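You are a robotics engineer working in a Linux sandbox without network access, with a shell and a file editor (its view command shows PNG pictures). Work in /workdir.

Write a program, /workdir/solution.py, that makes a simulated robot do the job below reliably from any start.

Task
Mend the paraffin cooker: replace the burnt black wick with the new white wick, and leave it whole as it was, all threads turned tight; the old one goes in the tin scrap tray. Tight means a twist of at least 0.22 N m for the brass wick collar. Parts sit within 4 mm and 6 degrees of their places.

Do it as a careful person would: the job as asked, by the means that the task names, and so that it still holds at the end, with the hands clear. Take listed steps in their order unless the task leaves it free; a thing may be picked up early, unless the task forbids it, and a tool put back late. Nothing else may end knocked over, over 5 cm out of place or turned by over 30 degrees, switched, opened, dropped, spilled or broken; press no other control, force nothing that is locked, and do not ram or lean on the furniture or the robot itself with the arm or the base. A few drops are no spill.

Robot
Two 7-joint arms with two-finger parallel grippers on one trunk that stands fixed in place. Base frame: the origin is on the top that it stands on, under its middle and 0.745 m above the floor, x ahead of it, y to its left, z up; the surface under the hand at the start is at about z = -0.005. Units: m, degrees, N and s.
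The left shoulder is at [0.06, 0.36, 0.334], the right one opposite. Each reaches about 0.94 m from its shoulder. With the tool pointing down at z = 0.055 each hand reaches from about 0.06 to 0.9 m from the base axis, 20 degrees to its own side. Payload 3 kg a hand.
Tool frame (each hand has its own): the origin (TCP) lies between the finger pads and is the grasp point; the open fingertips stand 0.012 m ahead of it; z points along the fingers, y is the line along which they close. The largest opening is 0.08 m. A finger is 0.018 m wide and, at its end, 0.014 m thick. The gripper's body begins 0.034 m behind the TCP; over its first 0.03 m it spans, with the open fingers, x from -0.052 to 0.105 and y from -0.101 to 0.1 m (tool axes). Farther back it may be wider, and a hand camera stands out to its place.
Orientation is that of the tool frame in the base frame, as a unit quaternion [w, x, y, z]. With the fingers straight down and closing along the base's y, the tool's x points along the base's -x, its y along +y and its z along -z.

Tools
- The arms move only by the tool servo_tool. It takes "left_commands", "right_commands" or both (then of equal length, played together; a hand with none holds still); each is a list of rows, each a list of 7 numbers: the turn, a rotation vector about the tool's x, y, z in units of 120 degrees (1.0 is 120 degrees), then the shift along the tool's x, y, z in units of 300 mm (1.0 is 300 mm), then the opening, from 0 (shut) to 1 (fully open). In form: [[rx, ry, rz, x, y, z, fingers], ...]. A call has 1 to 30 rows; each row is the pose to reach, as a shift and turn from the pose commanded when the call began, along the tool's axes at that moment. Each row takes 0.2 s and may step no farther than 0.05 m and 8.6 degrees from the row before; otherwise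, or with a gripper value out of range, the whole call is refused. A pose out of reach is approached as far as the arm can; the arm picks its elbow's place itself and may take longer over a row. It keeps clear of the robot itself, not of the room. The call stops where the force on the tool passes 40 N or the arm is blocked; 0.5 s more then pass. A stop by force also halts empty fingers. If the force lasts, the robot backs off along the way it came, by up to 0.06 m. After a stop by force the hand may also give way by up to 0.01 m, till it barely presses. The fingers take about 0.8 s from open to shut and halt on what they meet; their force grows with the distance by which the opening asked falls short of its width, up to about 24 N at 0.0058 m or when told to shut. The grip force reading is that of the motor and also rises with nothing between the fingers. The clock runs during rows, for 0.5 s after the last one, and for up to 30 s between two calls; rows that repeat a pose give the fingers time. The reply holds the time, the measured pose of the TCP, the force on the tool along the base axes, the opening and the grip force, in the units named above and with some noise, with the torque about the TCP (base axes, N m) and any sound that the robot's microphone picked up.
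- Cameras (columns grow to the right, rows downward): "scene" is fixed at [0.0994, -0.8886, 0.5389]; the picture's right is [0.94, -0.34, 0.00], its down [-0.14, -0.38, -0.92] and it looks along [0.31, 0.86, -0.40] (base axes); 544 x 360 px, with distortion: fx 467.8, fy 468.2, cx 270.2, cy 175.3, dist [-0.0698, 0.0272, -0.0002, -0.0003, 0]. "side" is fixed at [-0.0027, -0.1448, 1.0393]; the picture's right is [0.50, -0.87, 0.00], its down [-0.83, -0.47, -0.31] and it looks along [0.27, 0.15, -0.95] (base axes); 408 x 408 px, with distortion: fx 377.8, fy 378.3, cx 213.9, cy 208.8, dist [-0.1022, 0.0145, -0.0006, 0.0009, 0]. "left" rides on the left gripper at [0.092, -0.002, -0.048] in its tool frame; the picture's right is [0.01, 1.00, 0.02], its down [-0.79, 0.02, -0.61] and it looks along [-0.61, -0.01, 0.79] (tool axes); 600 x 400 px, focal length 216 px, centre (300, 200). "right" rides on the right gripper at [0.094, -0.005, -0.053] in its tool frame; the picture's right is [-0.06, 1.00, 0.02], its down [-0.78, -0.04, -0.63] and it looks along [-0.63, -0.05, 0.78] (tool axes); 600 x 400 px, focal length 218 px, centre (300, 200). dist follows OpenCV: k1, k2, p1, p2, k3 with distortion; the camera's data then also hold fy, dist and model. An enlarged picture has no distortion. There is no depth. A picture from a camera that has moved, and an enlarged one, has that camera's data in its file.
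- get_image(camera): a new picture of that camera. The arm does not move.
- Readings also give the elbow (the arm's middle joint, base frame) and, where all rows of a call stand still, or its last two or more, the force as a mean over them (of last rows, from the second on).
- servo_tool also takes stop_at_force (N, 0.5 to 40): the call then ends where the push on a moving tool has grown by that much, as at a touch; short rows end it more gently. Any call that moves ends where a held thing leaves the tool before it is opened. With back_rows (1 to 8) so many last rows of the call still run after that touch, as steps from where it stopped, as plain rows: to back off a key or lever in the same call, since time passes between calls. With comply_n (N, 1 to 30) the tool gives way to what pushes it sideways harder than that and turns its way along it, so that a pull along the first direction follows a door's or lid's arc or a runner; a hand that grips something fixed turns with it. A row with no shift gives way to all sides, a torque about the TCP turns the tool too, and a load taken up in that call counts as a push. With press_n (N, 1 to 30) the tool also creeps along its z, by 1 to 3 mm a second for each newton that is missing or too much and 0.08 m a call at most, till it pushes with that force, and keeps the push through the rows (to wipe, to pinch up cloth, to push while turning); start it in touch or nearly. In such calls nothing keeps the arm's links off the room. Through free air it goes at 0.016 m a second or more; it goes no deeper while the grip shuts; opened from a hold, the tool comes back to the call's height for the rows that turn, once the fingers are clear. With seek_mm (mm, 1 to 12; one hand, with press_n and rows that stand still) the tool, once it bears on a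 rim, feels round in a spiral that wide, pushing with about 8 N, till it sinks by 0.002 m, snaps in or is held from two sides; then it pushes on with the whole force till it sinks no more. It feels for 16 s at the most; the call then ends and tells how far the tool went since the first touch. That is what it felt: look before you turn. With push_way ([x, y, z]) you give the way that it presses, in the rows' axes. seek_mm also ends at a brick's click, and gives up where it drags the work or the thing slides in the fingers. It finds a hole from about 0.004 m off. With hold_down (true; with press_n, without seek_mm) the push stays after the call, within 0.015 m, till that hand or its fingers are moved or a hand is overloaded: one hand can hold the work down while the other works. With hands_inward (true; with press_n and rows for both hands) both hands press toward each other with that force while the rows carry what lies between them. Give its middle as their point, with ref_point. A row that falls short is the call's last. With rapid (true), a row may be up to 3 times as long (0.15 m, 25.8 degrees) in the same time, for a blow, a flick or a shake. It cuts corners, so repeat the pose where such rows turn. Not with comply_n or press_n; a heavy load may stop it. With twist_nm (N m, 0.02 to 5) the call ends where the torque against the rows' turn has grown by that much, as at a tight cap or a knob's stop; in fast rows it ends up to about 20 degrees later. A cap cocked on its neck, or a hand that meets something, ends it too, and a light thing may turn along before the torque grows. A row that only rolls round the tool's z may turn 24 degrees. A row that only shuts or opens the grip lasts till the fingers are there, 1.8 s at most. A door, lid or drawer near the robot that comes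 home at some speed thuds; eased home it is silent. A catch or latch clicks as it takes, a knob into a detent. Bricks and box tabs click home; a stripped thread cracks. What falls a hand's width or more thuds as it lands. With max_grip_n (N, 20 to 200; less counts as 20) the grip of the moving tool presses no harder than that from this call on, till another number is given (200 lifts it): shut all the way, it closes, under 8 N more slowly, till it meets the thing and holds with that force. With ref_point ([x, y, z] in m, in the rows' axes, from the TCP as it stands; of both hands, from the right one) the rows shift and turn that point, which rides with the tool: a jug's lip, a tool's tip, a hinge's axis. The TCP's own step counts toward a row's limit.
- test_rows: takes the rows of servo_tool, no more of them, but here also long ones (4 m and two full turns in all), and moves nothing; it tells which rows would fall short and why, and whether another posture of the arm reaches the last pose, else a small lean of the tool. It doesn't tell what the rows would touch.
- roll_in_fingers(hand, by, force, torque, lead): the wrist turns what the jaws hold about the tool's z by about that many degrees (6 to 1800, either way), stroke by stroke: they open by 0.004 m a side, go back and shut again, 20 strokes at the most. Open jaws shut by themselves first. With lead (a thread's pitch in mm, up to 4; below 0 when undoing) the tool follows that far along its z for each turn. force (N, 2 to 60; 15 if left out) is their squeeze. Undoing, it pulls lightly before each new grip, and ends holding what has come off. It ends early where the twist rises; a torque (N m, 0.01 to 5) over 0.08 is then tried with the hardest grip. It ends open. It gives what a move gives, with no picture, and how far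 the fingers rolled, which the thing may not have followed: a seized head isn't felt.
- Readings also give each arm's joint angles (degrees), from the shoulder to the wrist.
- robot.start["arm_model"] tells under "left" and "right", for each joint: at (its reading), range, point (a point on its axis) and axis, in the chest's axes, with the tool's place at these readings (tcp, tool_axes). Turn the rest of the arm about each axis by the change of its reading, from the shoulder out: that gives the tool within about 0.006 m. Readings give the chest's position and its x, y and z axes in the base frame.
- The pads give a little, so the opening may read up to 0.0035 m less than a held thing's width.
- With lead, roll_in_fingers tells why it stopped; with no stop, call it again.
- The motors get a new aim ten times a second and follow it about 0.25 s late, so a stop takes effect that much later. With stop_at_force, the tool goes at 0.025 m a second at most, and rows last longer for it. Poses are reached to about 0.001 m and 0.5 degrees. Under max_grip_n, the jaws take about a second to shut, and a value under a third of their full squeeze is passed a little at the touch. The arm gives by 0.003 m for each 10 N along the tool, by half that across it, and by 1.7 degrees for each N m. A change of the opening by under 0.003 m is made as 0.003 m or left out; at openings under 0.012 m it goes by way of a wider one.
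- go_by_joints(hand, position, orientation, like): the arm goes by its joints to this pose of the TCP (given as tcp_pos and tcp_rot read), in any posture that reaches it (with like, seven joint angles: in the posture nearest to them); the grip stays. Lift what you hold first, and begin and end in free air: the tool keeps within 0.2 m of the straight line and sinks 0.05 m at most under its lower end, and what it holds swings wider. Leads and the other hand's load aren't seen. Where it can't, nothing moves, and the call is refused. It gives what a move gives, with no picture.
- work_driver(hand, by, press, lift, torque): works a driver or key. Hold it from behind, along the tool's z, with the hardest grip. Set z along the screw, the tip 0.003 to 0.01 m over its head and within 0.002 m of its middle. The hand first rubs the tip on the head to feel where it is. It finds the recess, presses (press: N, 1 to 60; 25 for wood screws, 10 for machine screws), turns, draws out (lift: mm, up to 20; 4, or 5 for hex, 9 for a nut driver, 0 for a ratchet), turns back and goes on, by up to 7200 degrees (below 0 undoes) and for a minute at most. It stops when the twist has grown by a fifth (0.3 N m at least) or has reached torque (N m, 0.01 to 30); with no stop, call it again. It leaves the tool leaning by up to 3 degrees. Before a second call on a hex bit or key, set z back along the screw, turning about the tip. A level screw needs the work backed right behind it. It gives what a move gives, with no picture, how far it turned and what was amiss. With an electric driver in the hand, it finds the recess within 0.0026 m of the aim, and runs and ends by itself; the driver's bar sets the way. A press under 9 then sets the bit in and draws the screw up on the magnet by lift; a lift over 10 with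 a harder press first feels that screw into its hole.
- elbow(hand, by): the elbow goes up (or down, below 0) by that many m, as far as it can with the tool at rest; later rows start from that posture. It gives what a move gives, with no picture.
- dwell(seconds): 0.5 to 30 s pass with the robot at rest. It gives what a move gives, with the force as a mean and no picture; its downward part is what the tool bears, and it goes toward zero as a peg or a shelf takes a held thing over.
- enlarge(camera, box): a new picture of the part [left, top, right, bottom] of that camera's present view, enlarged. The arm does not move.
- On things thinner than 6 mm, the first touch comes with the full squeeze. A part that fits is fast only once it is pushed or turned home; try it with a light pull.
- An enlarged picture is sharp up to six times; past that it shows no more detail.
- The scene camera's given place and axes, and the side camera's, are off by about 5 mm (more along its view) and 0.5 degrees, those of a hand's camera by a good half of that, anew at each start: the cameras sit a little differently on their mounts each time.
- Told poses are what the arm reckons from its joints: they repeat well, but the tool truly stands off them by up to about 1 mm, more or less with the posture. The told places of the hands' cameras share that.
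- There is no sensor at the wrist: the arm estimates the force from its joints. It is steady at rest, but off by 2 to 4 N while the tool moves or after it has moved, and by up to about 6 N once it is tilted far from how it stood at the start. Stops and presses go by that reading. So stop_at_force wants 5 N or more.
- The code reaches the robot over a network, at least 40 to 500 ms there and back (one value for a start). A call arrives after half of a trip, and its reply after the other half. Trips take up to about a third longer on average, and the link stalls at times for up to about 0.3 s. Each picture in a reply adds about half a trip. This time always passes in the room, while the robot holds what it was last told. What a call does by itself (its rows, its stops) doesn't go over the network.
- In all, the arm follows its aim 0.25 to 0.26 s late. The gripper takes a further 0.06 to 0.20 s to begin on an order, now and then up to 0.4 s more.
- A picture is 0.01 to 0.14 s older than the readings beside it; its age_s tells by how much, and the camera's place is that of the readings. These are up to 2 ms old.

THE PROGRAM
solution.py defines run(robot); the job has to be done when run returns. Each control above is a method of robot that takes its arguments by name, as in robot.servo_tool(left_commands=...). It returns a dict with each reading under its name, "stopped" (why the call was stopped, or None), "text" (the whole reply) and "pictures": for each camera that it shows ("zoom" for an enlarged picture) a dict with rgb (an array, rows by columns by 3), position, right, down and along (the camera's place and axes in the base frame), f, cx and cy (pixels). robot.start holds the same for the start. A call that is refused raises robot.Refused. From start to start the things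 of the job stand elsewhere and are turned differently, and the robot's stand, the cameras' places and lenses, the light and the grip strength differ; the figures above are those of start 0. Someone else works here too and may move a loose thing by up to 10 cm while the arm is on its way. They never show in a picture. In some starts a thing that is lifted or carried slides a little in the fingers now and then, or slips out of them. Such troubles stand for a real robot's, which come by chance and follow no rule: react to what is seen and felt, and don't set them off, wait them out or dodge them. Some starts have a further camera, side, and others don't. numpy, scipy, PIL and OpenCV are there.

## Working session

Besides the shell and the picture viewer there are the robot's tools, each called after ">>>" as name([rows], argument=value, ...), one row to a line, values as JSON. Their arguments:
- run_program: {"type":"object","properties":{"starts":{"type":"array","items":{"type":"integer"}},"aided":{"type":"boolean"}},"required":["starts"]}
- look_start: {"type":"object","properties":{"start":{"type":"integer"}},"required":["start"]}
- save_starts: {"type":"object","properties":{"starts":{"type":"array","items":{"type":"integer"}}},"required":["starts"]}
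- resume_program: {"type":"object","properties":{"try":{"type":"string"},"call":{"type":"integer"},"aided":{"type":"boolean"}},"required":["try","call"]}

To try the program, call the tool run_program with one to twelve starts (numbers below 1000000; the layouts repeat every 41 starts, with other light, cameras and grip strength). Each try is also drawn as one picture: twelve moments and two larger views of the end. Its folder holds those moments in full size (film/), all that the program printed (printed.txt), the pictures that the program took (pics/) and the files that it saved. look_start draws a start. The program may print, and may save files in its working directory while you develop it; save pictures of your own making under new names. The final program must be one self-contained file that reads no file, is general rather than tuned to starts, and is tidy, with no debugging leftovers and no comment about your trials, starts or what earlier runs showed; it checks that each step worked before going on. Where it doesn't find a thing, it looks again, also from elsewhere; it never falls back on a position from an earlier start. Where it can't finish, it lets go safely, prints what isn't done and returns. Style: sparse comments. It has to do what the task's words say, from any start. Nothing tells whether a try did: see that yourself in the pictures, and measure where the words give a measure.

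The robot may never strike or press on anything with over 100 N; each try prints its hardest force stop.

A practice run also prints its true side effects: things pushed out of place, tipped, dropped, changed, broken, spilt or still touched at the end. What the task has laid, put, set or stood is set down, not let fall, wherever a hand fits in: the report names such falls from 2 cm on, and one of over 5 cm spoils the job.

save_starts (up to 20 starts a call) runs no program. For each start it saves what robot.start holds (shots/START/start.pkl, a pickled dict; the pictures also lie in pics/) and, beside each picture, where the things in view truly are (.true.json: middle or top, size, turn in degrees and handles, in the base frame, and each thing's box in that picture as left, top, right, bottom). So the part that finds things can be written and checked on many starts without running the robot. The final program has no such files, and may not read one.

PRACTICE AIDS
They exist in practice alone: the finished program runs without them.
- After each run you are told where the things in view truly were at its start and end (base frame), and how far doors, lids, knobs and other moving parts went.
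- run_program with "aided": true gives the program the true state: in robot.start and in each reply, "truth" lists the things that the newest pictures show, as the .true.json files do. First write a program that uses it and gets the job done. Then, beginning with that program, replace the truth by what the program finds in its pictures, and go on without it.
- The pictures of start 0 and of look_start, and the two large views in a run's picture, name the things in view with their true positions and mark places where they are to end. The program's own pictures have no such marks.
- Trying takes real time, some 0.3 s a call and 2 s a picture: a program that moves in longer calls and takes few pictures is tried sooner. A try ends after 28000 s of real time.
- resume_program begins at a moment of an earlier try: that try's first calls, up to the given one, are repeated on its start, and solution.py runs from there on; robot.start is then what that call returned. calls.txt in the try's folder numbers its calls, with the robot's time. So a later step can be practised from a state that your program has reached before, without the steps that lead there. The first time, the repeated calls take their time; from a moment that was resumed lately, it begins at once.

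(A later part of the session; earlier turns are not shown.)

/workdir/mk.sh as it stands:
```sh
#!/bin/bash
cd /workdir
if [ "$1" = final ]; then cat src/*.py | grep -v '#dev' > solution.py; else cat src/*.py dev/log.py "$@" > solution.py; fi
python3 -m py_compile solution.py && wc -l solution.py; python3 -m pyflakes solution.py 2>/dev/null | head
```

```bash
cd /workdir && cat src/g_job.py | tail -n +331; cat dev/drop.py dev/log.py dev/ev.sh dev/st.py dev/dv.py dev/ed.py
```

```text
        part.seated, part.away = base is self.tank, base is (self.tray if part is self.burnt else None)
        part.pose = self.seat(part) if part.seated else goal
        if part.seated and part is self.collar:
            return self.start_thread()
        self.let_go()
        if tilt(goal) > 1:
            return self.missing.append(part)
        view = arm.look(self.frame(part))
        self.see(part, view)
        if part.seated and not self.see_seated(part, [view]):
            raise Again(part)

    def twist(self, degrees, firmness=0.0, phase=0.0):
        """A clockwise stroke on the collar, bearing down with that share of the grip's force.

        Returns how far the hand and the tank turned. The fingers end open.
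        """
        arm, collar, before = self.arm, self.collar, self.tank.pose
        point = collar.world(collar.tips * UP) + 0.012 * UP
        if norm(point[:2] - arm.aim[:2, 3]) < 0.0015:
            point[:2] = arm.aim[:2, 3]
        yaws = self.swing(point)
        degrees = np.clip(degrees + phase, -np.ptp(yaws), np.ptp(yaws))
        yaws = yaws[abs(yaws - degrees - yaws.mean()) < np.ptp(yaws) / 2 + 1]
        caps = np.array([self.tank.at(before @ rot("z", -t * degrees)).world(CAP) for t in (0, 0.5, 1)]) - point
        start = shift(*point) @ facing(yaws[np.argmin(way(yaws) @ caps[0])])
        self.turn_to(start @ rot("z", phase))
        self.clasp(collar)
        push, degrees = firmness * arm.reading("finger_force"), degrees - phase
        arm.roll(degrees, 8 if abs(degrees) > 25 else 2, -LEAD * degrees / 360, push)
        note('stroke', degrees, push, None)  #dev
        arm.jaws(collar.opening)
        self.turn_to(shift(z=0.1 if np.any(caps @ start[:3, 0] < -0.015) else 0.004) @ start)
        self.see_collar(degrees)
        return degrees, wrap(bearing((inv(self.tank.pose) @ before)[:, 0]) - degrees / 2) + degrees / 2

    def turn_to(self, pose):
        """Swing the open fingers round the collar."""
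        arm = self.arm
        if (arm.move(raised(arm.aim, pose[2, 3]), 0.02) or arm.roll(arm.yaw - arm.polar(pose)[3], 20, stop_at_force=15)
                or arm.move(raised(pose, arm.aim[2, 3])) or arm.move(pose, 0.005, stop_at_force=10)):
            raise Again
        arm.raise_elbow()

    def face_tank(self, heading):
        """Lift the tank a little by its tight collar and turn it."""
        for _ in range(4):
            off = wrap(bearing(self.tank.pose[:, 0]) - heading)
            if abs(off) > 6:
                self.twist(off, -0.25)

    def unscrew(self):
        """Turn the collar till it lifts without the tank, and end holding it."""
        arm, collar, turned_by, tries = self.arm, self.collar, 0, 0
        while turned_by < 2500 and tries < 8:
            if not turned_by:
                self.face_tank(self.heading)
                self.twist(-20, 0.4, -4.5 * (tries % 5))
                tries += 1
            stroke, spun = self.twist(-200 if turned_by else -40)
            turned_by = turned_by - stroke if spun > -10 else 0
            if turned_by > 1150:
                screwed = shift(*collar.world(collar.tips * UP) + 0.012 * UP) @ facing(arm.yaw)
                self.turn_to(screwed)
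                self.clasp(collar)
                arm.move(shift(z=0.006) @ screwed, 0.002, stop_at_force=8)
                self.see_collar()
                if (collar.pose - self.seat(collar))[2, 3] > 0.0075:
                    return
                arm.move(screwed, 0.002, stop_at_force=15)
                arm.jaws(collar.opening)
        raise Trouble("the collar doesn't come off")

    def start_thread(self):
        arm = self.arm
        self.tight, self.screwed = False, np.clip(arm.yaw - self.swing(arm.pose[:3, 3])[0], 0, 190)
        arm.roll(self.screwed, 8, -LEAD * self.screwed / 360, 6)
        arm.jaws(self.collar.opening)

    def tighten(self):
        """Screw the collar down till it drags the tank round, which takes more than the twist asked for."""
        collar, spun = self.collar, 0
        if self.arm.opening == WIDE:
            _, _, arm, grip, _ = self.choose(collar, None)
            self.use(arm)
            self.part = collar
            self.approach(collar, grip)
        while spun < 4 and self.screwed < 1700:
            stroke, followed = self.twist(np.clip(850 - self.screwed, 56, 190), 0.15)
            self.screwed, spun = self.screwed + stroke, max(spun + followed - 1, 0)
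        if (collar.pose - self.seat(collar))[2, 3] > 0.002:
            self.let_go()
            return self.carry(collar)
        self.face_tank(self.heading + 8)
        spun = 0
        for phase in np.arange(14) * 9 % 22.5:
            spun += self.twist(12, 0.35, phase)[1]
            if spun > 10:
                break
        if spun > 3 or any(self.resists() for _ in range(3)):
            self.tight = abs(wrap(bearing(self.tank.pose[:, 0]) - self.heading)) < 22
            self.let_go()

    def resists(self):
        self.clasp(self.collar)
        stopped = self.arm.roll(12, 1.5, twist_nm=0.3)
        self.arm.jaws(self.collar.opening)
        return stopped

    def inspect(self):
        """Look the finished cooker and the tray over."""
        views = self.pictures(self.spreader.middle, 0.24, self.built, self.frame(self.stand))
        if views:
            self.see(self.tank, views[0])
            self.missing += [part for part in self.parts[:3] if not self.see_seated(part, views)]
        self.missing += [body for body in (self.tray, self.burnt) if not self.confirm(body, body)]
        return self.burnt.away and not self.missing

    def back_off(self, event):
        """Get the hand free after a setback, and note what to look for."""
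        self.follow()
        self.fumbles += 1
        self.missing += [body for body in event.args if body not in self.missing]
        if isinstance(event, Lost):
            self.missing.append(self.part)
            self.load = None
            if not self.part.seated:
                self.part.pose = shift(*self.part.middle[:2], self.level)
        if self.load:
            self.arm.move(raised(self.arm.pose, self.clear), 0.005)
            self.follow()
        elif self.arm.opening < WIDE:
            self.let_go()

    def undone(self):
        """What is left to do, in order, as (words, action)."""
        jobs = [(f"take off the {part.name}", functools.partial(self.carry, part))
                for part in self.parts[:6] if self.burnt.seated and not part.away]
        if not self.burnt.away:
            jobs.append(("put the burnt wick in the tray", functools.partial(self.carry, self.burnt, self.tray)))
        for part in [self.wick] + self.parts[5::-1]:
            if self.burnt.seated or not part.seated:
                jobs.append((f"fit the {part.name}", functools.partial(self.carry, part, self.tank)))
            if part is self.collar and not self.tight:
                jobs.append(("tighten the collar", self.tighten))
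        return jobs

    def work(self):
        """One step of the job; true once it is all done."""
        if self.heading is None:
            self.survey()
        elif self.missing:
            self.find(self.missing[0])
        elif self.undone():
            self.undone()[0][1]()
        else:
            return self.inspect()

    def leave(self):
        """Put down what is held and take the hands away."""
        if self.load:
            self.carry(self.load)
        elif self.arm.opening < WIDE:
            self.let_go()
        if self.edges:
            self.rest(self.arm)
        return True

    def persist(self, step, most):
        event = None
        for _ in range(most):
            try:
                if event:
                    self.back_off(event)
                event = None
                if step():
                    return
            except Again as setback:
                again(self, self.part, setback)  #dev
                event = setback
        raise Trouble("too many steps went wrong")


def run(robot):
    readings = dict(robot.start)
    mender = Mender([Arm(robot, side, readings) for side in ("left", "right")])
    for step, most in ((mender.work, 70), (mender.leave, 4)):
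        try:
            mender.persist(step, most)
        except Trouble as trouble:
            print(f"Stopped: {trouble}.")
    if mender.undone():
        print("Not done:", "; ".join(words for words, _ in mender.undone()) + ".")

# practice only: let parts go in mid-air to exercise the recovery
DROP = dict(left=None, done=set(), rng=None)
_take, _play = Mender.take, Arm.play
def _take3(self, part, grip):
    DROP['left'] = None
    _take(self, part, grip)
    if DROP['rng'] is None: DROP['rng'] = np.random.default_rng(int(abs(self.tank.pose[0, 3]) * 1e6))
    if part.name not in DROP['done'] and (not self.burnt.seated or DROP['rng'].random() < 0.5):
        DROP['left'], DROP['part'] = int(DROP['rng'].integers(2, 16)), part.name
def _play3(self, poses, **o):
    if DROP['left'] is not None and self.opening == 0 and not o:
        if DROP['left'] < len(poses):
            k, DROP['left'] = DROP['left'], None
            DROP['done'].add(DROP['part'])
            steps = (inv(self.aim) @ poses)[:k + 3]
            rows = [[*map(float, np.r_[turn_of(s) / 120, s[:3, 3] / 0.3]), 0.0 if i < k else min((self.width + 0.008) / WIDE, 1.0)] for i, s in enumerate(steps)]
            self.call('servo_tool', **{self.side + '_commands': rows + rows[-1:] * 2})
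            self.aim = self.pose
            note('DROP', DROP['part'], np.round(self.pose[:3, 3] * 1000))
            self.jaws(0)
        else:
            DROP['left'] -= len(poses)
    elif self.opening: DROP['left'] = None
    return _play(self, poses, **o)
Mender.take, Arm.play = _take3, _play3

# ---- development logging
import pickle, time, traceback, os, builtins
LOG = {'n': 0, 'truth': {}}
_LOGF = open('log.txt', 'w', buffering=1)
np.set_printoptions(precision=3, suppress=True, linewidth=200)
def note(*a):
    builtins.print(*[round(float(x), 2) if isinstance(x, (float, np.floating)) else x for x in a], file=_LOGF)
def print(*a):
    note(*a); builtins.print(*a)
TRUE = {'pot stand': 'black pot stand', 'flame spreader': 'flame spreader', 'casing': 'orange burner casing', 'outer sleeve': 'flanged outer sleeve',
        'inner sleeve': 'narrow inner sleeve', 'collar': 'brass wick collar', 'burnt wick': 'burnt black wick', 'new wick': 'new white wick',
        'tank': 'green paraffin cooker tank', 'tray': 'tin scrap tray'}
def name_of(b):
    return None if b is None else getattr(b, 'name', None) or ('tray' if b.shape is TRAY else 'tank')
def off(name, b):
    t = LOG['truth'].get(TRUE.get(name))
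    if not t or t['n'] < LOG['n']: return ''
    c = t.get('centre') or t['top']
    s = 'err %s' % np.round((b.middle[:2] - c[:2]) * 1000, 1)
    if 'foot_top_z' in t: s += ' z %.1f' % ((b.skin[:, 2].min() - t['foot_top_z'][0]) * 1000)
    if b.folds: s += ' yaw %.1f' % wrap(bearing(b.pose[:, 0]) - t['yaw'], 360 / b.folds)
    s += ' tilt %s' % t.get('tilt')
    k = LOG['truth'].get(TRUE['collar'])
    if name == 'tank' and k and k['n'] >= LOG['n']: s += ' tankyaw %d rel %d cz %s' % (t['yaw'], wrap(k['yaw'] - t['yaw']), k.get('foot_top_z'))
    return s
def paint(view, body, others, col):
    if not hasattr(view, 'im'): view.im = np.ascontiguousarray((255 * (view.rgb[..., ::-1] / 255.) ** 0.65).astype('u1'))
    for u in view.project(body.world(view.outline(body, others)[0][:, :3])) - 0.5:
        cv2.circle(view.im, (int(u[0] * 16), int(u[1] * 16)), 8, col, -1, cv2.LINE_AA, 4)
    cv2.imwrite('o%03d.jpg' % view.n, view.im[::-1, ::-1])
def state(self, n):
    pickle.dump(dict(parts=[(p.pose, p.seated, p.yaw) for p in self.parts], flags=[(p.away, p.awkward) for p in self.parts], shunned=[(a.side, T) for a, T in self.shunned],
                     more=dict(heading=self.heading, tight=self.tight, screwed=self.screwed), tank=self.tank.pose, scale=self.tank.scale, tray=self.tray.pose, trayscale=self.tray.scale,
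                     leaflet=(self.leaflet.pose, self.leaflet.scale), edges=self.edges, load=name_of(self.load), grip=self.grip,
                     arm=self.arm.side, fix=[a.fix for a in self.arms], readings={k: v for k, v in self.arm.readings.items() if k != 'pictures'}), open('s%03d.pkl' % n, 'wb'))
def seen(self, view, first, whole, found, mark, others):
    note('  see v%d' % view.n, name_of(first), 'm', mark, 'moved', np.round((found.pose - whole.pose)[:2, 3] * 1000, 1), turn_of(inv(whole.pose) @ found.pose)[2], off(name_of(first), found))
    paint(view, found, others, (0, 255, 255)); state(self, view.n)
def held(self, view, found, mark, kept):
    a, b = inv(self.arm.pose) @ found.pose, inv(self.grip)
    note('  held v%d' % view.n, 'm', mark, 'slip' if kept else 'SLIP', np.round((a - b)[:3, 3] * 1000, 1), np.round(turn_of(a @ inv(b)), 1), off(found.name, found))
    paint(view, found, self.covers(self.load), (255, 255, 0)); state(self, view.n)
def confirmed(self, body, views, found, mark):
    note('  confirm', name_of(body), [v.n for v in views], 'm', mark, np.round(found.middle * 1000), 'tilt', round(tilt(found.pose)), 'scale', float(found.scale), off(name_of(body), found))
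    for v in views: paint(v, found, self.whole(body)[1], (0, 255, 255))
    if views: state(self, views[-1].n)
def again(self, part, event):
    where = [f.name for f in traceback.extract_tb(event.__traceback__)][1:]
    note('Again', part.name, type(event).__name__, [name_of(b) for b in event.args], '/'.join(w for w in where[1:] if w[0] != '_'), round(self.arm.readings['clock']))
_call, _view, _send = Arm.call, Arm.view, Arm.send
def _call2(self, name, **a):
    r = _call(self, name, **a)
    t = r.get('truth') or []
    if isinstance(t, dict): t = t.get('things', [])
    if r.get('pictures'):
        for x in t: LOG['truth'][x['name']] = dict(x, n=LOG['n'] + 1)
    ex = [l for l in r['text'].split('\n') if not l.startswith(('left_', 'right_', 'chest', 'clock', 'truth', 'stops so')) and not (l.startswith("['stops so") and len(l) < 50) and 'allow a turn' not in l]
    if ex and name not in ('get_image', 'enlarge'): note('      !', ' | '.join(l.split('; the commanded')[0] for l in ex))
    return r
def _view2(self, picture):
    v = _view(self, picture)
    LOG['n'] += 1; v.n = LOG['n']
    d = {k: w for k, w in picture.items() if k != 'rgb'}
    d.update(jpg=cv2.imencode('.png', picture['rgb'][..., ::-1])[1], side=self.side, pose=self.pose, width=self.width,
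             fix=self.fix.copy(), T=dict(LOG['truth']), clock=self.readings['clock'])
    pickle.dump(d, open('v%03d.pkl' % v.n, 'wb'))
    return v
def _send2(self, steps, **o):
    try:
        return _send(self, steps, **o)
    finally:
        T = self.pose; q = self.polar(T); el, wr, roll, slack = self.posture(T)
        note('    %6.1f %s n%2d' % (self.readings['clock'], self.side[0], len(steps)), np.round(T[:3, 3] * 1000, 1), 'yaw %.1f lean %.1f %.1f' % (q[3], q[4], q[5]),
             'F', self.reading('ft_force'), 'tz %.2f' % self.reading('torque')[2], 'w %.1f %.0f' % (self.width * 1000, self.reading('finger_force')),
             'el %.2f sl %.2f' % (norm(el - self.reading('elbow')), slack), ' '.join('%s=%s' % kv for kv in o.items() if kv[0] != 'push_way'))
Arm.call, Arm.view, Arm.send = _call2, _view2, _send2
#!/bin/bash
# events of a run
for r in "$@"; do echo "## $r"; grep -E '^DROP|^Again|confirm|AWKWARD|^Stopped|NO WAY|REFUSED|leant|passed its limit|FELT' /workdir/runs/$r/log.txt | grep -vE 'confirm (tray|new wick|burnt wick).* m 0.[6-9].* tilt [01] scale.*tilt (0|None)$' | sed 's/ scale [0-9.]*//; s/\[\([0-9]*\), [0-9, ]*\]/v\1/; s/\. / /g; s/  */ /g; s/carry\///; s/\/move\/play\/send//' | cut -c1-130; done
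# rebuild the bench from a logged state
from dv import *
def note(*a): print(*a)
def name_of(b): return None if b is None else getattr(b,'name',None) or ('tray' if b.shape is TRAY else 'tank')
class Fake(Arm):
    def __init__(s,side,rd):
        s.side=side; s.readings=rd; m=rd['arm_model'][side]; s.shoulder=np.add(rd['chest position'],m['point'][0])
        s.mid_roll=np.mean(m['range'][6])*np.sign(np.dot(m['axis'][6],m['tool_axes'][2])); s.opening=WIDE; s.sense=np.sign(m['axis'][0][2]); s.aim=s.pose
def bench(run,n=None):
    d=load(sorted(glob.glob('/workdir/runs/%s/s*.pkl'%run))[-1] if n is None else '/workdir/runs/%s/s%03d.pkl'%(run,n))
    b=Mender([Fake(h,d['readings']) for h in ('left','right')])
    for x in (b.tank,b.fittings): x.pose=d['tank']; x.scale=d['scale']
    for p,(T,seated,yaw) in zip(b.parts,d['parts']): p.pose,p.seated,p.yaw,p.scale=T,seated,yaw,d['scale']
    b.tray.pose,b.tray.scale=d['tray'],d['trayscale']; b.leaflet=Body(LEAFLET,*d['leaflet']); b.edges=d['edges']
    b.load=next((p for p in b.parts if p.name==d['load']),None); b.grip=d['grip']; b.arm=[a for a in b.arms if a.side==d['arm']][0]
    for k,(a,f) in enumerate(zip(b.arms,d['fix'])):
        a.fix=f; a.idle=a.bodies(a.pose); a.mount=getview('/workdir/runs/%s/v%03d.pkl'%(run,k+1)).mount
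    for p,f in zip(b.parts,d.get('flags',())): p.away,p.awkward=f
    b.shunned=[(b.arms[h=='right'],T) for h,T in d.get('shunned',())]; b.__dict__.update(d.get('more',{}))
    return b
def why(b,arm,T,opening,but=None,laden=False):
    cloud=hand_points(opening)
    if laden: cloud=np.vstack([cloud,b.load.at(inv(b.grip)).skin])
    poses=T[None]; points=place(poses,cloud); elbow,wrist,roll,sl=arm.posture(poses)
    links=np.concatenate([np.linspace(elbow,wrist,5,axis=1),place(poses,np.outer([-0.13,-0.23],UP))],1); girth=np.array([0.085]*5+[0.055,0.06])
    r=[(b.inside(points,OVERHANG).min(),'wall'),((b.inside(links,OVERHANG)-girth).min(),'wallL'),(sl[0],'slack'),(points[...,2].min()-b.level,'table')]
    names={id(v):k for k,v in globals().items() if isinstance(v,Shape)}
    for body,berth in b.obstacles(but)+[(x,0.02) for o in b.arms if o is not arm for x in o.idle]:
        nm=names.get(id(body.shape),'arm'); g=body.gap(points)[0]; r.append((g.min()-berth,nm+str((cloud[g.argmin()]*1000).round().astype(int))))
        g=(body.gap(links,0.15)-girth)[0]; r.append((g.min()-berth,nm+'L%d'%g.argmin()))
    return ' '.join('%s %.0f'%(n,v*1000) for v,n in sorted(r)[:3])
import sys,pickle,glob,time
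for f in sorted(glob.glob('/workdir/src/*.py')): exec(compile(open(f).read(),f,'exec'))
np.set_printoptions(precision=4,suppress=True,linewidth=180)
def load(f): return pickle.load(open(f,'rb'))
def oldview(f,fix,h='right'):
    p=load(f); r=p['reading']; q=r[h+'_tcp_rot']
    T=shift(*r[h+'_tcp_pos']); T[:3,:3]=Rotation.from_quat([*q[1:],q[0]]).as_matrix()
    v=View(p,Body(hand_shape(r[h+'_width']),T),fix); v.T=p['T']; v.name=f; return v
def draw(v,bodies,others=(),k=1.5,txt=''):
    im=(255*(v.rgb[...,::-1]/255.)**0.65).astype('u1'); im=cv2.resize(im,None,fx=k,fy=k,interpolation=cv2.INTER_CUBIC if k>1 else cv2.INTER_AREA)
    cols=[(0,255,255),(255,255,0),(255,0,255),(0,0,255),(0,255,0),(255,120,0),(255,255,255),(0,128,255)]
    for i,b in enumerate(bodies):
        e,n=v.outline(b,[o for o in (*bodies,*others) if o is not b])
        for u in v.project(b.world(e[:,:3]))*k-0.5:
            cv2.circle(im,(int(u[0]*16),int(u[1]*16)),10,cols[i%8],-1,cv2.LINE_AA,4)
    im=np.ascontiguousarray(im[::-1,::-1]); cv2.putText(im,txt,(4,14),0,0.5,(0,255,255),1); return im
def sheet(ims,cols,f='/workdir/v/a.png'):
    h=max(i.shape[0] for i in ims); w=max(i.shape[1] for i in ims); rows=(len(ims)+cols-1)//cols
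    M=np.zeros((rows*h,cols*w,3),np.uint8)
    for k,i in enumerate(ims): M[k//cols*h:k//cols*h+i.shape[0],k%cols*w:k%cols*w+i.shape[1]]=i
    if M.shape[1]>1800: M=cv2.resize(M,None,fx=1800/M.shape[1],fy=1800/M.shape[1],interpolation=cv2.INTER_AREA)
    cv2.imwrite(f,M)
def getview(f,fix=None):
    p=load(f); p['rgb']=cv2.imdecode(p['jpg'],1)[...,::-1]
    v=View(p,Body(hand_shape(p['width']),p['pose']),p['fix'] if fix is None else fix[p['side']]); v.T=p['T']; v.name=f; v.side=p['side']; v.tool=p['pose']; v.clock=p['clock']; v.width=p['width']; return v
def views_of(d,fix=None): return [getview(f,fix) for f in sorted(glob.glob('/workdir/runs/'+d+'/v*.pkl'))]
def sub(p,a,b,n=1):
    p='/workdir/'+p; s=open(p).read(); assert s.count(a)>=1,(p,a); open(p,'w').write(s.replace(a,b) if n==0 else s.replace(a,b,n))
def between(p,a,b,new):
    p='/workdir/'+p; s=open(p).read(); i=s.index(a); j=s.index(b,i) if b else len(s); open(p,'w').write(s[:i]+new+s[j:])
A,B,C,D,E,F,G=['src/'+n+'.py' for n in ('a_geom','b_models','c_vision','d_arm','e_find','f_plan','g_job')]
```

```bash
cd /workdir && ./mk.sh && ls runs | tail -30 && df -h /workdir | tail -1
```

```text
1915 solution.py
016_start27
016_start8
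017_start27
018_start15
018_start2
018_start27
018_start8
019_start8
020_start2
021_start0
021_start1
021_start10
021_start2
021_start4
021_start5
021_start6
021_start7
021_start8
021_start9
022_start0
022_start10
022_start15
022_start6
022_start7
022_start9
023_start9
024_start1
024_start10
024_start12
024_start3
/dev/vda        252G  4.1G   78G   5% /
```

>>> run_program(starts=[10,11,14,16,22,23,36,21], aided=true)

```text
start 10: the program ran to its end; ended at 1358 s after 627 calls; force stops 0; side effects: none; picture: runs/025_start10/film.png
truly, at the start (base frame, m): green paraffin cooker tank middle [0.291, -0.173, 0.043], turned -107.0 degrees; new white wick middle [0.186, 0.03, 0.014], turned -54.0 degrees; flanged outer sleeve middle [0.291, -0.173, 0.105], turned -107.0 degrees; orange burner casing middle [0.291, -0.173, 0.106], turned -107.0 degrees; flame spreader middle [0.291, -0.173, 0.147], turned -107.0 degrees; black pot stand middle [0.291, -0.173, 0.113], turned -107.0 degrees; brass wick collar middle [0.291, -0.173, 0.06], turned -107.0 degrees; tin scrap tray top [0.367, 0.089, 0.002], turned -72.0 degrees; paraffin cooker leaflet middle [0.608, -0.095, 0.133], turned -97.0 degrees; tin scrap tray middle [0.367, 0.089, 0.01], turned -72.0 degrees
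truly, at the end (base frame, m): green paraffin cooker tank middle [0.289, -0.171, 0.043], turned -116.0 degrees; new white wick middle [0.289, -0.17, 0.07], turned -64.0 degrees; narrow inner sleeve middle [0.289, -0.17, 0.11], turned -115.0 degrees; flanged outer sleeve middle [0.289, -0.171, 0.105], turned -116.0 degrees; orange burner casing middle [0.289, -0.17, 0.106], turned -116.0 degrees; flame spreader middle [0.288, -0.17, 0.147], turned -117.0 degrees; black pot stand middle [0.289, -0.171, 0.113], turned -115.0 degrees; brass wick collar middle [0.289, -0.171, 0.06], turned -105.0 degrees; burnt black wick middle [0.369, 0.089, 0.018], turned -73.0 degrees; tin scrap tray top [0.367, 0.089, 0.002], turned -72.0 degrees

start 11: the program ran to its end; ended at 599 s after 268 calls; force stops 0; side effects: wick collar is still touched; picture: runs/025_start11/film.png
truly, at the start (base frame, m): green paraffin cooker tank middle [0.19, -0.155, 0.037], turned -109.0 degrees; new white wick middle [0.098, 0.042, 0.006], turned 27.0 degrees; flanged outer sleeve middle [0.19, -0.155, 0.103], turned -109.0 degrees; orange burner casing middle [0.19, -0.155, 0.104], turned -109.0 degrees; flame spreader middle [0.19, -0.155, 0.147], turned -109.0 degrees; black pot stand middle [0.19, -0.155, 0.112], turned -109.0 degrees; tin scrap tray top [0.22, 0.058, -0.006], turned 85.0 degrees; paraffin cooker leaflet middle [0.438, -0.143, 0.133], turned -92.0 degrees
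truly, at the end (base frame, m): green paraffin cooker tank middle [0.19, -0.155, 0.037], turned -109.0 degrees; new white wick middle [0.098, 0.042, 0.006], turned 27.0 degrees; narrow inner sleeve middle [0.12, -0.601, 0.024], turned 102.0 degrees; flanged outer sleeve middle [0.219, -0.751, 0.027], turned 120.0 degrees; orange burner casing middle [0.346, 0.225, 0.025], turned -90.0 degrees; flame spreader middle [0.52, 0.25, 0.003], turned -45.0 degrees; black pot stand middle [0.345, -0.576, 0.06], turned 165.0 degrees; brass wick collar middle [0.19, -0.155, 0.128], turned 75.0 degrees; burnt black wick middle [0.19, -0.155, 0.066], turned -109.0 degrees; tin scrap tray top [0.22, 0.058, -0.006], turned 85.0 degrees; paraffin cooker leaflet middle [0.438, -0.143, 0.133], turned -92.0 degrees; tin scrap tray middle [0.22, 0.058, 0.002], turned 85.0 degrees
Stopped: no hand can move the collar.
Stopped: no hand can move the collar.
Not done: take off the collar; put the burnt wick in the tray; fit the new wick; fit the collar; tighten the collar; fit the inner sleeve; fit the outer sleeve; fit the casing; fit the flame spreader; fit the pot stand.

start 14: the program ran to its end; ended at 1392 s after 607 calls; force stops 0; side effects: none; picture: runs/025_start14/film.png
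truly, at the start (base frame, m): green paraffin cooker tank middle [0.32, -0.199, 0.048], turned -95.0 degrees; new white wick middle [0.124, -0.008, 0.016], turned -105.0 degrees; flanged outer sleeve middle [0.32, -0.199, 0.116], turned -95.0 degrees; orange burner casing middle [0.32, -0.199, 0.117], turned -95.0 degrees; flame spreader middle [0.32, -0.199, 0.163], turned -95.0 degrees; black pot stand middle [0.32, -0.199, 0.126], turned -95.0 degrees; brass wick collar middle [0.32, -0.199, 0.067], turned -95.0 degrees; tin scrap tray top [0.259, 0.128, 0.003], turned 169.0 degrees; paraffin cooker leaflet middle [0.588, -0.16, 0.137], turned -85.0 degrees; tin scrap tray middle [0.259, 0.128, 0.012], turned 169.0 degrees
truly, at the end (base frame, m): green paraffin cooker tank middle [0.316, -0.194, 0.048], turned -104.0 degrees; new white wick middle [0.316, -0.194, 0.078], turned -104.0 degrees; narrow inner sleeve middle [0.315, -0.195, 0.122], turned -111.0 degrees; flanged outer sleeve middle [0.315, -0.194, 0.116], turned -104.0 degrees; orange burner casing middle [0.315, -0.195, 0.117], turned -104.0 degrees; flame spreader middle [0.315, -0.194, 0.163], turned -102.0 degrees; black pot stand middle [0.316, -0.194, 0.126], turned -103.0 degrees; brass wick collar middle [0.316, -0.194, 0.067], turned 179.0 degrees; burnt black wick middle [0.257, 0.127, 0.02], turned -86.0 degrees; tin scrap tray top [0.259, 0.128, 0.003], turned 169.0 degrees

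start 16: the program ran to its end; ended at 2762 s after 1336 calls; force stops 1, the hardest at 40 N; side effects: none; picture: runs/025_start16/film.png
truly, at the start (base frame, m): green paraffin cooker tank middle [0.217, -0.144, 0.041], turned -123.0 degrees; new white wick middle [0.114, 0.162, 0.01], turned -103.0 degrees; flanged outer sleeve middle [0.217, -0.144, 0.107], turned -123.0 degrees; orange burner casing middle [0.217, -0.144, 0.108], turned -123.0 degrees; flame spreader middle [0.217, -0.144, 0.152], turned -123.0 degrees; black pot stand middle [0.217, -0.144, 0.116], turned -123.0 degrees; brass wick collar middle [0.217, -0.144, 0.059], turned -123.0 degrees; tin scrap tray top [0.239, 0.222, -0.003], turned -115.0 degrees; paraffin cooker leaflet middle [0.498, -0.011, 0.137], turned -97.0 degrees
truly, at the end (base frame, m): green paraffin cooker tank middle [0.215, -0.143, 0.041], turned -123.0 degrees; new white wick middle [0.215, -0.143, 0.07], turned -55.0 degrees; narrow inner sleeve middle [0.195, 0.025, 0.028], turned 165.0 degrees; flanged outer sleeve middle [0.521, 0.325, 0.031], turned -30.0 degrees; orange burner casing middle [0.394, 0.375, 0.029], turned 30.0 degrees; flame spreader middle [0.295, 0.05, 0.007], turned -135.0 degrees; black pot stand middle [0.345, -0.4, 0.063], turned -180.0 degrees; brass wick collar middle [0.346, 0.175, 0.004], turned 79.0 degrees; burnt black wick middle [0.238, 0.222, 0.013], turned -146.0 degrees; tin scrap tray top [0.239, 0.222, -0.003], turned -115.0 degrees
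Stopped: too many steps went wrong.
Not done: fit the collar; tighten the collar; fit the inner sleeve; fit the outer sleeve; fit the casing; fit the flame spreader; fit the pot stand.

start 22: the program ran to its end; ended at 1410 s after 531 calls; force stops 0; side effects: none; picture: runs/025_start22/film.png
truly, at the start (base frame, m): green paraffin cooker tank middle [0.239, -0.147, 0.04], turned -70.0 degrees; new white wick middle [0.233, 0.123, 0.01], turned 177.0 degrees; flanged outer sleeve middle [0.239, -0.147, 0.101], turned -70.0 degrees; orange burner casing middle [0.239, -0.147, 0.102], turned -70.0 degrees; flame spreader middle [0.239, -0.147, 0.143], turned -70.0 degrees; black pot stand middle [0.239, -0.147, 0.11], turned -70.0 degrees; brass wick collar middle [0.239, -0.147, 0.056], turned -70.0 degrees; tin scrap tray top [0.384, 0.143, -0.001], turned -135.0 degrees; paraffin cooker leaflet middle [0.471, -0.214, 0.138], turned -95.0 degrees; tin scrap tray middle [0.384, 0.143, 0.007], turned -135.0 degrees
truly, at the end (base frame, m): green paraffin cooker tank middle [0.24, -0.137, 0.04], turned -80.0 degrees; new white wick middle [0.239, -0.137, 0.067], turned 157.0 degrees; narrow inner sleeve middle [0.315, 0.037, 0.013], turned 2.0 degrees; flanged outer sleeve middle [0.371, 0.349, 0.03], turned 0.0 degrees; orange burner casing middle [0.445, -0.576, 0.028], turned 60.0 degrees; flame spreader middle [0.269, -0.55, 0.007], turned -165.0 degrees; black pot stand middle [0.57, 0.324, 0.061], turned 0.0 degrees; brass wick collar middle [0.24, -0.137, 0.056], turned -102.0 degrees; burnt black wick middle [0.385, 0.143, 0.014], turned -15.0 degrees; tin scrap tray top [0.384, 0.143, -0.001], turned -135.0 degrees
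Stopped: no hand can move the inner sleeve.
Not done: fit the inner sleeve; fit the outer sleeve; fit the casing; fit the flame spreader; fit the pot stand.

start 23: the program ran to its end; ended at 1532 s after 806 calls; force stops 0; side effects: none; picture: runs/025_start23/film.png
truly, at the start (base frame, m): green paraffin cooker tank middle [0.225, -0.116, 0.037], turned -85.0 degrees; new white wick middle [0.175, 0.052, 0.007], turned -142.0 degrees; flanged outer sleeve middle [0.225, -0.116, 0.099], turned -85.0 degrees; orange burner casing middle [0.225, -0.116, 0.1], turned -85.0 degrees; flame spreader middle [0.225, -0.116, 0.142], turned -85.0 degrees; black pot stand middle [0.225, -0.116, 0.108], turned -85.0 degrees; brass wick collar middle [0.225, -0.116, 0.054], turned -85.0 degrees; tin scrap tray top [0.26, 0.096, -0.004], turned -70.0 degrees; paraffin cooker leaflet middle [0.488, -0.246, 0.118], turned -89.0 degrees; tin scrap tray middle [0.26, 0.096, 0.004], turned -70.0 degrees
truly, at the end (base frame, m): green paraffin cooker tank middle [0.219, -0.112, 0.037], turned -87.0 degrees; new white wick middle [0.219, -0.111, 0.064], turned -154.0 degrees; narrow inner sleeve middle [0.218, -0.111, 0.104], turned -87.0 degrees; flanged outer sleeve middle [0.219, -0.112, 0.099], turned -87.0 degrees; orange burner casing middle [0.219, -0.112, 0.1], turned -87.0 degrees; flame spreader middle [0.219, -0.112, 0.142], turned -88.0 degrees; black pot stand middle [0.219, -0.112, 0.108], turned -87.0 degrees; brass wick collar middle [0.219, -0.112, 0.054], turned 70.0 degrees; burnt black wick middle [0.258, 0.097, 0.011], turned -26.0 degrees; tin scrap tray top [0.26, 0.096, -0.004], turned -70.0 degrees

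start 36: the program ran to its end; ended at 1570 s after 882 calls; force stops 0; side effects: none; picture: runs/025_start36/film.png
truly, at the start (base frame, m): green paraffin cooker tank middle [0.226, -0.095, 0.036], turned -91.0 degrees; new white wick middle [0.287, 0.25, 0.006], turned 18.0 degrees; flanged outer sleeve middle [0.226, -0.095, 0.101], turned -91.0 degrees; orange burner casing middle [0.226, -0.095, 0.101], turned -91.0 degrees; flame spreader middle [0.226, -0.095, 0.144], turned -91.0 degrees; black pot stand middle [0.226, -0.095, 0.109], turned -91.0 degrees; brass wick collar middle [0.226, -0.095, 0.054], turned -91.0 degrees; tin scrap tray top [0.164, 0.252, -0.006], turned -161.0 degrees; paraffin cooker leaflet middle [0.545, -0.103, 0.113], turned -79.0 degrees
truly, at the end (base frame, m): green paraffin cooker tank middle [0.222, -0.087, 0.036], turned -102.0 degrees; new white wick middle [0.222, -0.087, 0.065], turned -39.0 degrees; flanged outer sleeve middle [0.222, -0.087, 0.1], turned -102.0 degrees; orange burner casing middle [0.221, -0.087, 0.101], turned -102.0 degrees; flame spreader middle [0.222, -0.087, 0.144], turned -103.0 degrees; black pot stand middle [0.222, -0.087, 0.109], turned -102.0 degrees; brass wick collar middle [0.222, -0.087, 0.054], turned -87.0 degrees; burnt black wick middle [0.166, 0.247, 0.01], turned 161.0 degrees; tin scrap tray top [0.164, 0.252, -0.006], turned -161.0 degrees

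start 21: the program ran to its end; ended at 1360 s after 629 calls; force stops 0; side effects: none; picture: runs/025_start21/film.png
truly, at the start (base frame, m): green paraffin cooker tank middle [0.184, 0.159, 0.036], turned -10.0 degrees; new white wick middle [0.235, 0.47, 0.007], turned -146.0 degrees; flanged outer sleeve middle [0.184, 0.159, 0.096], turned -10.0 degrees; orange burner casing middle [0.184, 0.159, 0.097], turned -10.0 degrees; flame spreader middle [0.184, 0.159, 0.137], turned -10.0 degrees; black pot stand middle [0.184, 0.159, 0.104], turned -10.0 degrees; brass wick collar middle [0.184, 0.159, 0.052], turned -10.0 degrees; tin scrap tray top [0.16, 0.572, -0.004], turned -119.0 degrees; paraffin cooker leaflet middle [0.532, 0.364, 0.121], turned -80.0 degrees; tin scrap tray middle [0.16, 0.572, 0.004], turned -119.0 degrees
truly, at the end (base frame, m): green paraffin cooker tank middle [0.179, 0.154, 0.036], turned -14.0 degrees; new white wick middle [0.179, 0.154, 0.062], turned 129.0 degrees; flanged outer sleeve middle [0.179, 0.154, 0.096], turned -14.0 degrees; orange burner casing middle [0.179, 0.154, 0.097], turned -13.0 degrees; flame spreader middle [0.18, 0.154, 0.137], turned -13.0 degrees; black pot stand middle [0.18, 0.154, 0.104], turned -14.0 degrees; brass wick collar middle [0.179, 0.154, 0.052], turned -159.0 degrees; burnt black wick middle [0.16, 0.572, 0.011], turned 130.0 degrees; tin scrap tray top [0.16, 0.572, -0.004], turned -119.0 degrees
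```

```bash
cd /workdir && for s in 10 11 14 22 23 36 21; do dev/ev.sh 025_start$s | uniq | head -14; done; dev/ev.sh 025_start16 | uniq | head -30
```

```text
## 025_start10
## 025_start11
REFUSED it found no way there; nothing moved
Stopped: no hand can move the collar.
## 025_start14
Again collar Again ['collar'] take/approach/see 715
 confirm collar v65 m 0.92 [316 -2 10.] tilt 5 err [-0.1 0.2] z -3.3 tilt 0
## 025_start22
Again casing Lost [] take/creep 287
 confirm casing [] m 0 [ 400 -314 3.] tilt 169 err [ 161.4 -168.1] z -105.3 yaw -44.4 tilt 0
 confirm casing [] m 0 [ 420 -100 2.] tilt 15 err [181.4 46.4] z -108.7 yaw -15.7 tilt 0
 confirm casing [] m 0 [ 405 -319 -2.] tilt 165 err [ 166.2 -172.5] z -112.5 yaw -32.6 tilt 0
 confirm casing [] m 0 [420 -98 5.] tilt 14 err [180.7 48.1] z -105.3 yaw -39.0 tilt 0
 confirm casing v37 m 0.94 [ 239 -145 101.] tilt 0 err [-0.2 0.6] z -0.8 yaw 0.1 tilt 0
 ! the right forearm leant on something, up to 44 N | hardest press of base, trunk or arm so far: 44 N | stopped in row 23 (right 
Again casing Again [] lower/balk 485
 ! the right forearm leant on something, up to 14 N | hardest press of base, trunk or arm so far: 44 N
Again inner sleeve Again ['inner sleeve'] take/approach/see 1198
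 confirm inner sleeve [] m 0 [ 384 -324 16.] tilt 158 err [ 69 -361.3] z -7.9 tilt 90
 confirm inner sleeve [] m 0 [ 407 -103 24.] tilt 111 err [ 92.5 -139.9] z 7.6 tilt 90
 confirm inner sleeve [] m 0 [ 384 -327 15.] tilt 159 err [ 68.6 -363.8] z -9.1 tilt 90
## 025_start23
## 025_start36
REFUSED it found no way there; nothing moved
Again burnt wick Again [] lower/balk 570
Again burnt wick Again [] lower/balk 576
REFUSED it found no way there; nothing moved
Again burnt wick Again [] lower/balk 618
Again burnt wick Again [] lower/balk 625
REFUSED it found no way there; nothing moved
Again burnt wick Again [] lower/balk 676
Again burnt wick Again [] lower/balk 682
REFUSED it found no way there; nothing moved
Again burnt wick Again [] lower/balk 734
Again burnt wick Again [] lower/balk 741
REFUSED it found no way there; nothing moved
## 025_start21
REFUSED it found no way there; nothing moved
## 025_start16
 confirm new wick [] m 0 [ 203 -234 2.] tilt 67 err [ 89.4 -395.8] z -21.1 tilt 0
 confirm new wick [] m 0 [ 239 -227 6.] tilt 69 err [ 124.7 -388.6] z -16.2 tilt 0
Again collar Again ['collar'] take/approach/see 839
 confirm collar [] m 0 [ 18 -236 2.] tilt 159 err [-593.9 -674.6] z -11.7 tilt 0
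 confirm collar v68 m 0.92 [611 439 5.] tilt 3 err [-0.8 -0.3] z -0.8 tilt 0
== collar None left 10 [0.34 0.14] AWKWARD 0 -> 0 164
 ! stopped in row 1 (right hand): the force on the tool passed its limit at 40 N (the readings are from after the stop)
Stopped: too many steps went wrong.
```

```bash
cd /workdir && tail -12 runs/025_start11/log.txt | cut -c1-200; echo; grep -n "== collar" runs/025_start16/log.txt | head -8
```

```text
  cap 0.67 -108.0
  cap z 5.47 0.8
     586.3 l n 1 [ 190.  -155.4  163.4] yaw -220.7 lean 0.1 -0.1 F [ 0.1 -0.9  3.6] tz 0.13 w 68.6 0 el 0.04 sl 0.05 stop_at_force=15
     591.5 l n23 [ 189.1 -156.1   65.2] yaw -220.7 lean 0.1 -0.1 F [-0.6 -1.3  2.8] tz 0.23 w 68.6 0 el 0.06 sl 0.05 stop_at_force=10
     593.2 l n 1 [ 189.2 -156.    65.2] yaw -220.7 lean 0.1 -0.1 F [-0.5 -1.3  3.2] tz 0.20 w 57.4 22 el 0.06 sl 0.05 
     595.0 l n 6 [ 189.6 -155.6   70.3] yaw -220.7 lean 0.1 -0.1 F [-0.3  0.1  0.8] tz 0.13 w 57.4 22 el 0.06 sl 0.05 stop_at_force=8
  see v48 tank m 0.64 moved [-0.2  0.2] 0.02 err [-0.4 -0.5] z 0.5 yaw 1.0 tilt 0 tankyaw -109 rel -176 cz [0.055, 0.076]
  cap z 10.32 0.7
     599.1 l n15 [ 189.6 -155.4  132.8] yaw -221.2 lean 0.1 -0.1 F [ 0.2 -2.  -0.3] tz 0.06 w 57.4 22 el 0.05 sl 0.05 stop_at_force=25
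Stopped: no hand can move the collar.
Stopped: no hand can move the collar.
Not done: take off the collar; put the burnt wick in the tray; fit the new wick; fit the collar; tighten the collar; fit the inner sleeve; fit the outer sleeve; fit the casing; fit the flame spreader;

150:== collar None left 0 [0.545 0.475]  0 -> 0 125
262:== collar None left 0 [0.545 0.475]  0 -> 0 133
327:== collar tank left 0 [ 0.215 -0.143]  0 -> 0 148
345:== collar None left 10 [0.34 0.14] AWKWARD 0 -> 0 164
369:== collar None right 0 [0.345 0.2  ]  0 -> 0 166
395:== collar None right 0 [0.345 0.15 ]  0 -> 0 168
413:== collar None right 0 [0.345 0.2  ]  0 -> 0 169
431:== collar None right 0 [0.345 0.15 ]  0 -> 0 171
```

```bash
cd /workdir && sed -n 327,372p runs/025_start16/log.txt | cut -c1-190
```

```text
== collar tank left 0 [ 0.215 -0.143]  0 -> 0 148
     821.4 r n13 [ 343.1 -349.4  362.5] yaw -11.3 lean -0.3 10.8 F [ 0.6  1.4 -1.8] tz 0.19 w 79.6 0 el 0.10 sl 0.10 
      ! right hand out of reach, approached as far as the arm can: row 1
     827.7 r n13 [ 252.1 -589.8  594.6] yaw -50.1 lean -0.0 -0.1 F [ 1.2  0.8 -0.7] tz 0.02 w 79.6 0 el 0.12 sl 0.11 
      ! right hand out of reach, approached as far as the arm can: row 1
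     834.7 l n15 [400.7 570.1 321.3] yaw -39.6 lean -0.1 0.1 F [ 2.3  1.  -0.7] tz -0.12 w 80.1 0 el 0.02 sl 0.13 
     838.7 l n15 [545.5 474.8  49.3] yaw -129.3 lean 0.0 0.3 F [-0.1  2.5 -0.4] tz -0.14 w 80.1 0 el 0.00 sl 0.04 
  see v64 collar m 0.0 moved [-0.2 -0.1] 0.0 err [-66.9  36.8] z -0.2 tilt 0
Again collar Again ['collar'] carry/take/approach/see 839
     842.5 l n 9 [514.6 416.2 276.5] yaw -134.7 lean -0.3 35.8 F [ 4.  3. -2.] tz -0.02 w 80.1 0 el 0.02 sl 0.03 
     848.3 l n14 [506.  585.1 260.4] yaw -59.7 lean 0.1 -0.1 F [1.5 1.  0.3] tz -0.07 w 80.1 0 el 0.01 sl 0.11 
     854.5 l n15 [436.3 435.9 260.2] yaw 30.3 lean -0.2 -0.1 F [ 0.9  2.7 -0.7] tz -0.16 w 80.1 0 el 0.03 sl 0.09 
search collar [(0.76, [18.0, -236.0, 2.0], 159), (0.72, [610.0, 439.0, 7.0], 1), (0.72, [611.0, 439.0, 6.0], 2)] 155
     867.1 l n15 [251.8 589.7 593.9] yaw 50.3 lean 0.2 0.1 F [2.2 0.3 1.8] tz -0.18 w 80.1 0 el 0.06 sl 0.11 
  confirm collar [] m 0 [  18. -236.    2.] tilt 159 scale 1.05 err [-593.9 -674.6] z -11.7 tilt 0
     871.9 l n13 [319.8 517.4 395.5] yaw 92.8 lean 0.1 17.9 F [1.2 0.  0.8] tz -0.11 w 80.1 0 el 0.01 sl 0.06 
     875.4 l n13 [557.1 467.7 197.1] yaw 135.0 lean -0.3 35.8 F [ 3.8  3.1 -0.3] tz -0.37 w 80.1 0 el 0.00 sl 0.04 
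  confirm collar [68, 69, 70] m 0.92 [611. 439.   5.] tilt 3 scale 1.05 err [-0.8 -0.3] z -0.8 tilt 0
== collar None left 10 [0.34 0.14] AWKWARD 0 -> 0 164
     887.5 l n12 [484.1 436.5 141.2] yaw 70.3 lean 0.2 12.7 F [1.1 0.4 0.4] tz -0.15 w 80.1 0 el 0.00 sl 0.06 
     890.8 l n12 [608.9 438.3  86.6] yaw 5.8 lean 0.0 -9.9 F [0.7 1.5 0.5] tz -0.17 w 80.1 0 el 0.04 sl 0.03 
  see v71 collar m 0.77 moved [0.2 0. ] -0.0 err [-0.6 -0.3] z -0.2 tilt 0
     894.3 l n 1 [608.7 438.2  86.7] yaw 5.9 lean 0.0 -9.9 F [ 2.1  1.2 -1.2] tz -0.10 w 74.0 0 el 0.02 sl 0.03 
     896.2 l n 5 [609.7 438.   76.2] yaw 5.9 lean 0.0 -9.9 F [ 2.1  1.8 -1.6] tz -0.27 w 74.0 0 el 0.02 sl 0.02 stop_at_force=9
     900.1 l n15 [609.3 438.2  16.8] yaw 5.9 lean 0.0 -9.9 F [ 1.9  1.7 -0.1] tz -0.10 w 74.0 0 el 0.02 sl 0.01 stop_at_force=9
     902.1 l n 1 [609.4 438.2  17. ] yaw 5.4 lean 0.0 -9.9 F [ 2.1  1.6 -0.2] tz -0.07 w 57.8 28 el 0.02 sl 0.01 
     906.5 l n17 [608.9 438.5  86.6] yaw 5.4 lean 0.0 -9.9 F [ 2.2  2.7 -1.4] tz -0.17 w 57.8 28 el 0.02 sl 0.03 stop_at_force=25
     909.9 l n 8 [608.5 438.5 211.6] yaw 5.4 lean 0.0 -9.9 F [ 2.1  1.4 -1.4] tz -0.19 w 57.8 28 el 0.01 sl 0.07 
     914.0 l n16 [403.  267.  211.1] yaw 17.5 lean -0.2 -10.0 F [ 1.4  0.9 -1.5] tz -0.08 w 57.8 28 el 0.06 sl 0.02 
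     919.6 l n16 [338.1 139.1 211.6] yaw 30.0 lean 0.2 -10.0 F [ 0.7  1.3 -0.5] tz -0.05 w 57.8 29 el 0.07 sl 0.02 
      ! left hand out of reach, approached as far as the arm can: row 1
     924.9 l n 8 [338.3 139.3  86.8] yaw 30.0 lean 0.2 -10.0 F [ 2.2  2.3 -0.2] tz -0.15 w 57.8 28 el 0.01 sl 0.00 
  held v72 m 0.72 slip [ 0.4 -0.   0.6] [-0.  -0.1  0. ] err [-1.2 -0.8] z -0.3 tilt 0
     929.0 l n 4 [338.4 139.3  82.2] yaw 29.9 lean -0.1 -9.8 F [ 1.5  0.4 -2. ] tz -0.10 w 57.8 28 el 0.00 sl 0.00 stop_at_force=8
     933.7 l n19 [338.8 139.   50.2] yaw 29.9 lean -0.1 -9.8 F [0.6 2.5 1.3] tz -0.13 w 57.8 27 el 0.00 sl -0.00 stop_at_force=7
     938.4 l n19 [338.2 138.7  17.6] yaw 29.9 lean -0.1 -9.8 F [ 1.9  1.6 -0.6] tz 0.01 w 57.8 28 el 0.05 sl 0.01 stop_at_force=7
  held v73 m 0.73 slip [-0.1  0.1 -0. ] [-0.  0.  0.] err [-1.3 -0.3] z -0.3 tilt 0
down collar [-0.319 -0.304 -0.015] 0.17 
     940.6 l n 1 [338.2 138.7  17.7] yaw 29.9 lean -0.1 -9.8 F [ 1.9  1.7 -0.1] tz 0.02 w 73.8 0 el 0.05 sl 0.01 
     943.1 l n 8 [338.1 139.2  96.7] yaw 30.0 lean -0.1 -9.8 F [ 1.9  2.5 -0.9] tz -0.17 w 73.8 0 el 0.00 sl 0.01 
     944.4 l n 1 [338.2 139.   96.6] yaw 29.9 lean -0.1 -9.8 F [ 2.   2.3 -0.9] tz -0.17 w 79.7 0 el 0.00 sl 0.01 
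  see v74 collar m 0.78 moved [0.1 0.2] 0.0 err [-0.9  0.2] z -0.2 tilt 0
== collar None right 0 [0.345 0.2  ]  0 -> 0 166
     948.9 l n13 [384.6 394.1 344.6] yaw 39.9 lean 0.2 -5.0 F [2.8 0.4 1. ] tz -0.13 w 79.7 0 el 0.21 sl 0.07 
      ! left hand out of reach, approached as far as the arm can: row 1
     955.7 l n13 [253.1 589.9 594.2] yaw 49.9 lean -0.1 -0.0 F [1.5 1.  0.1] tz -0.14 w 79.7 0 el 0.13 sl 0.11 
```

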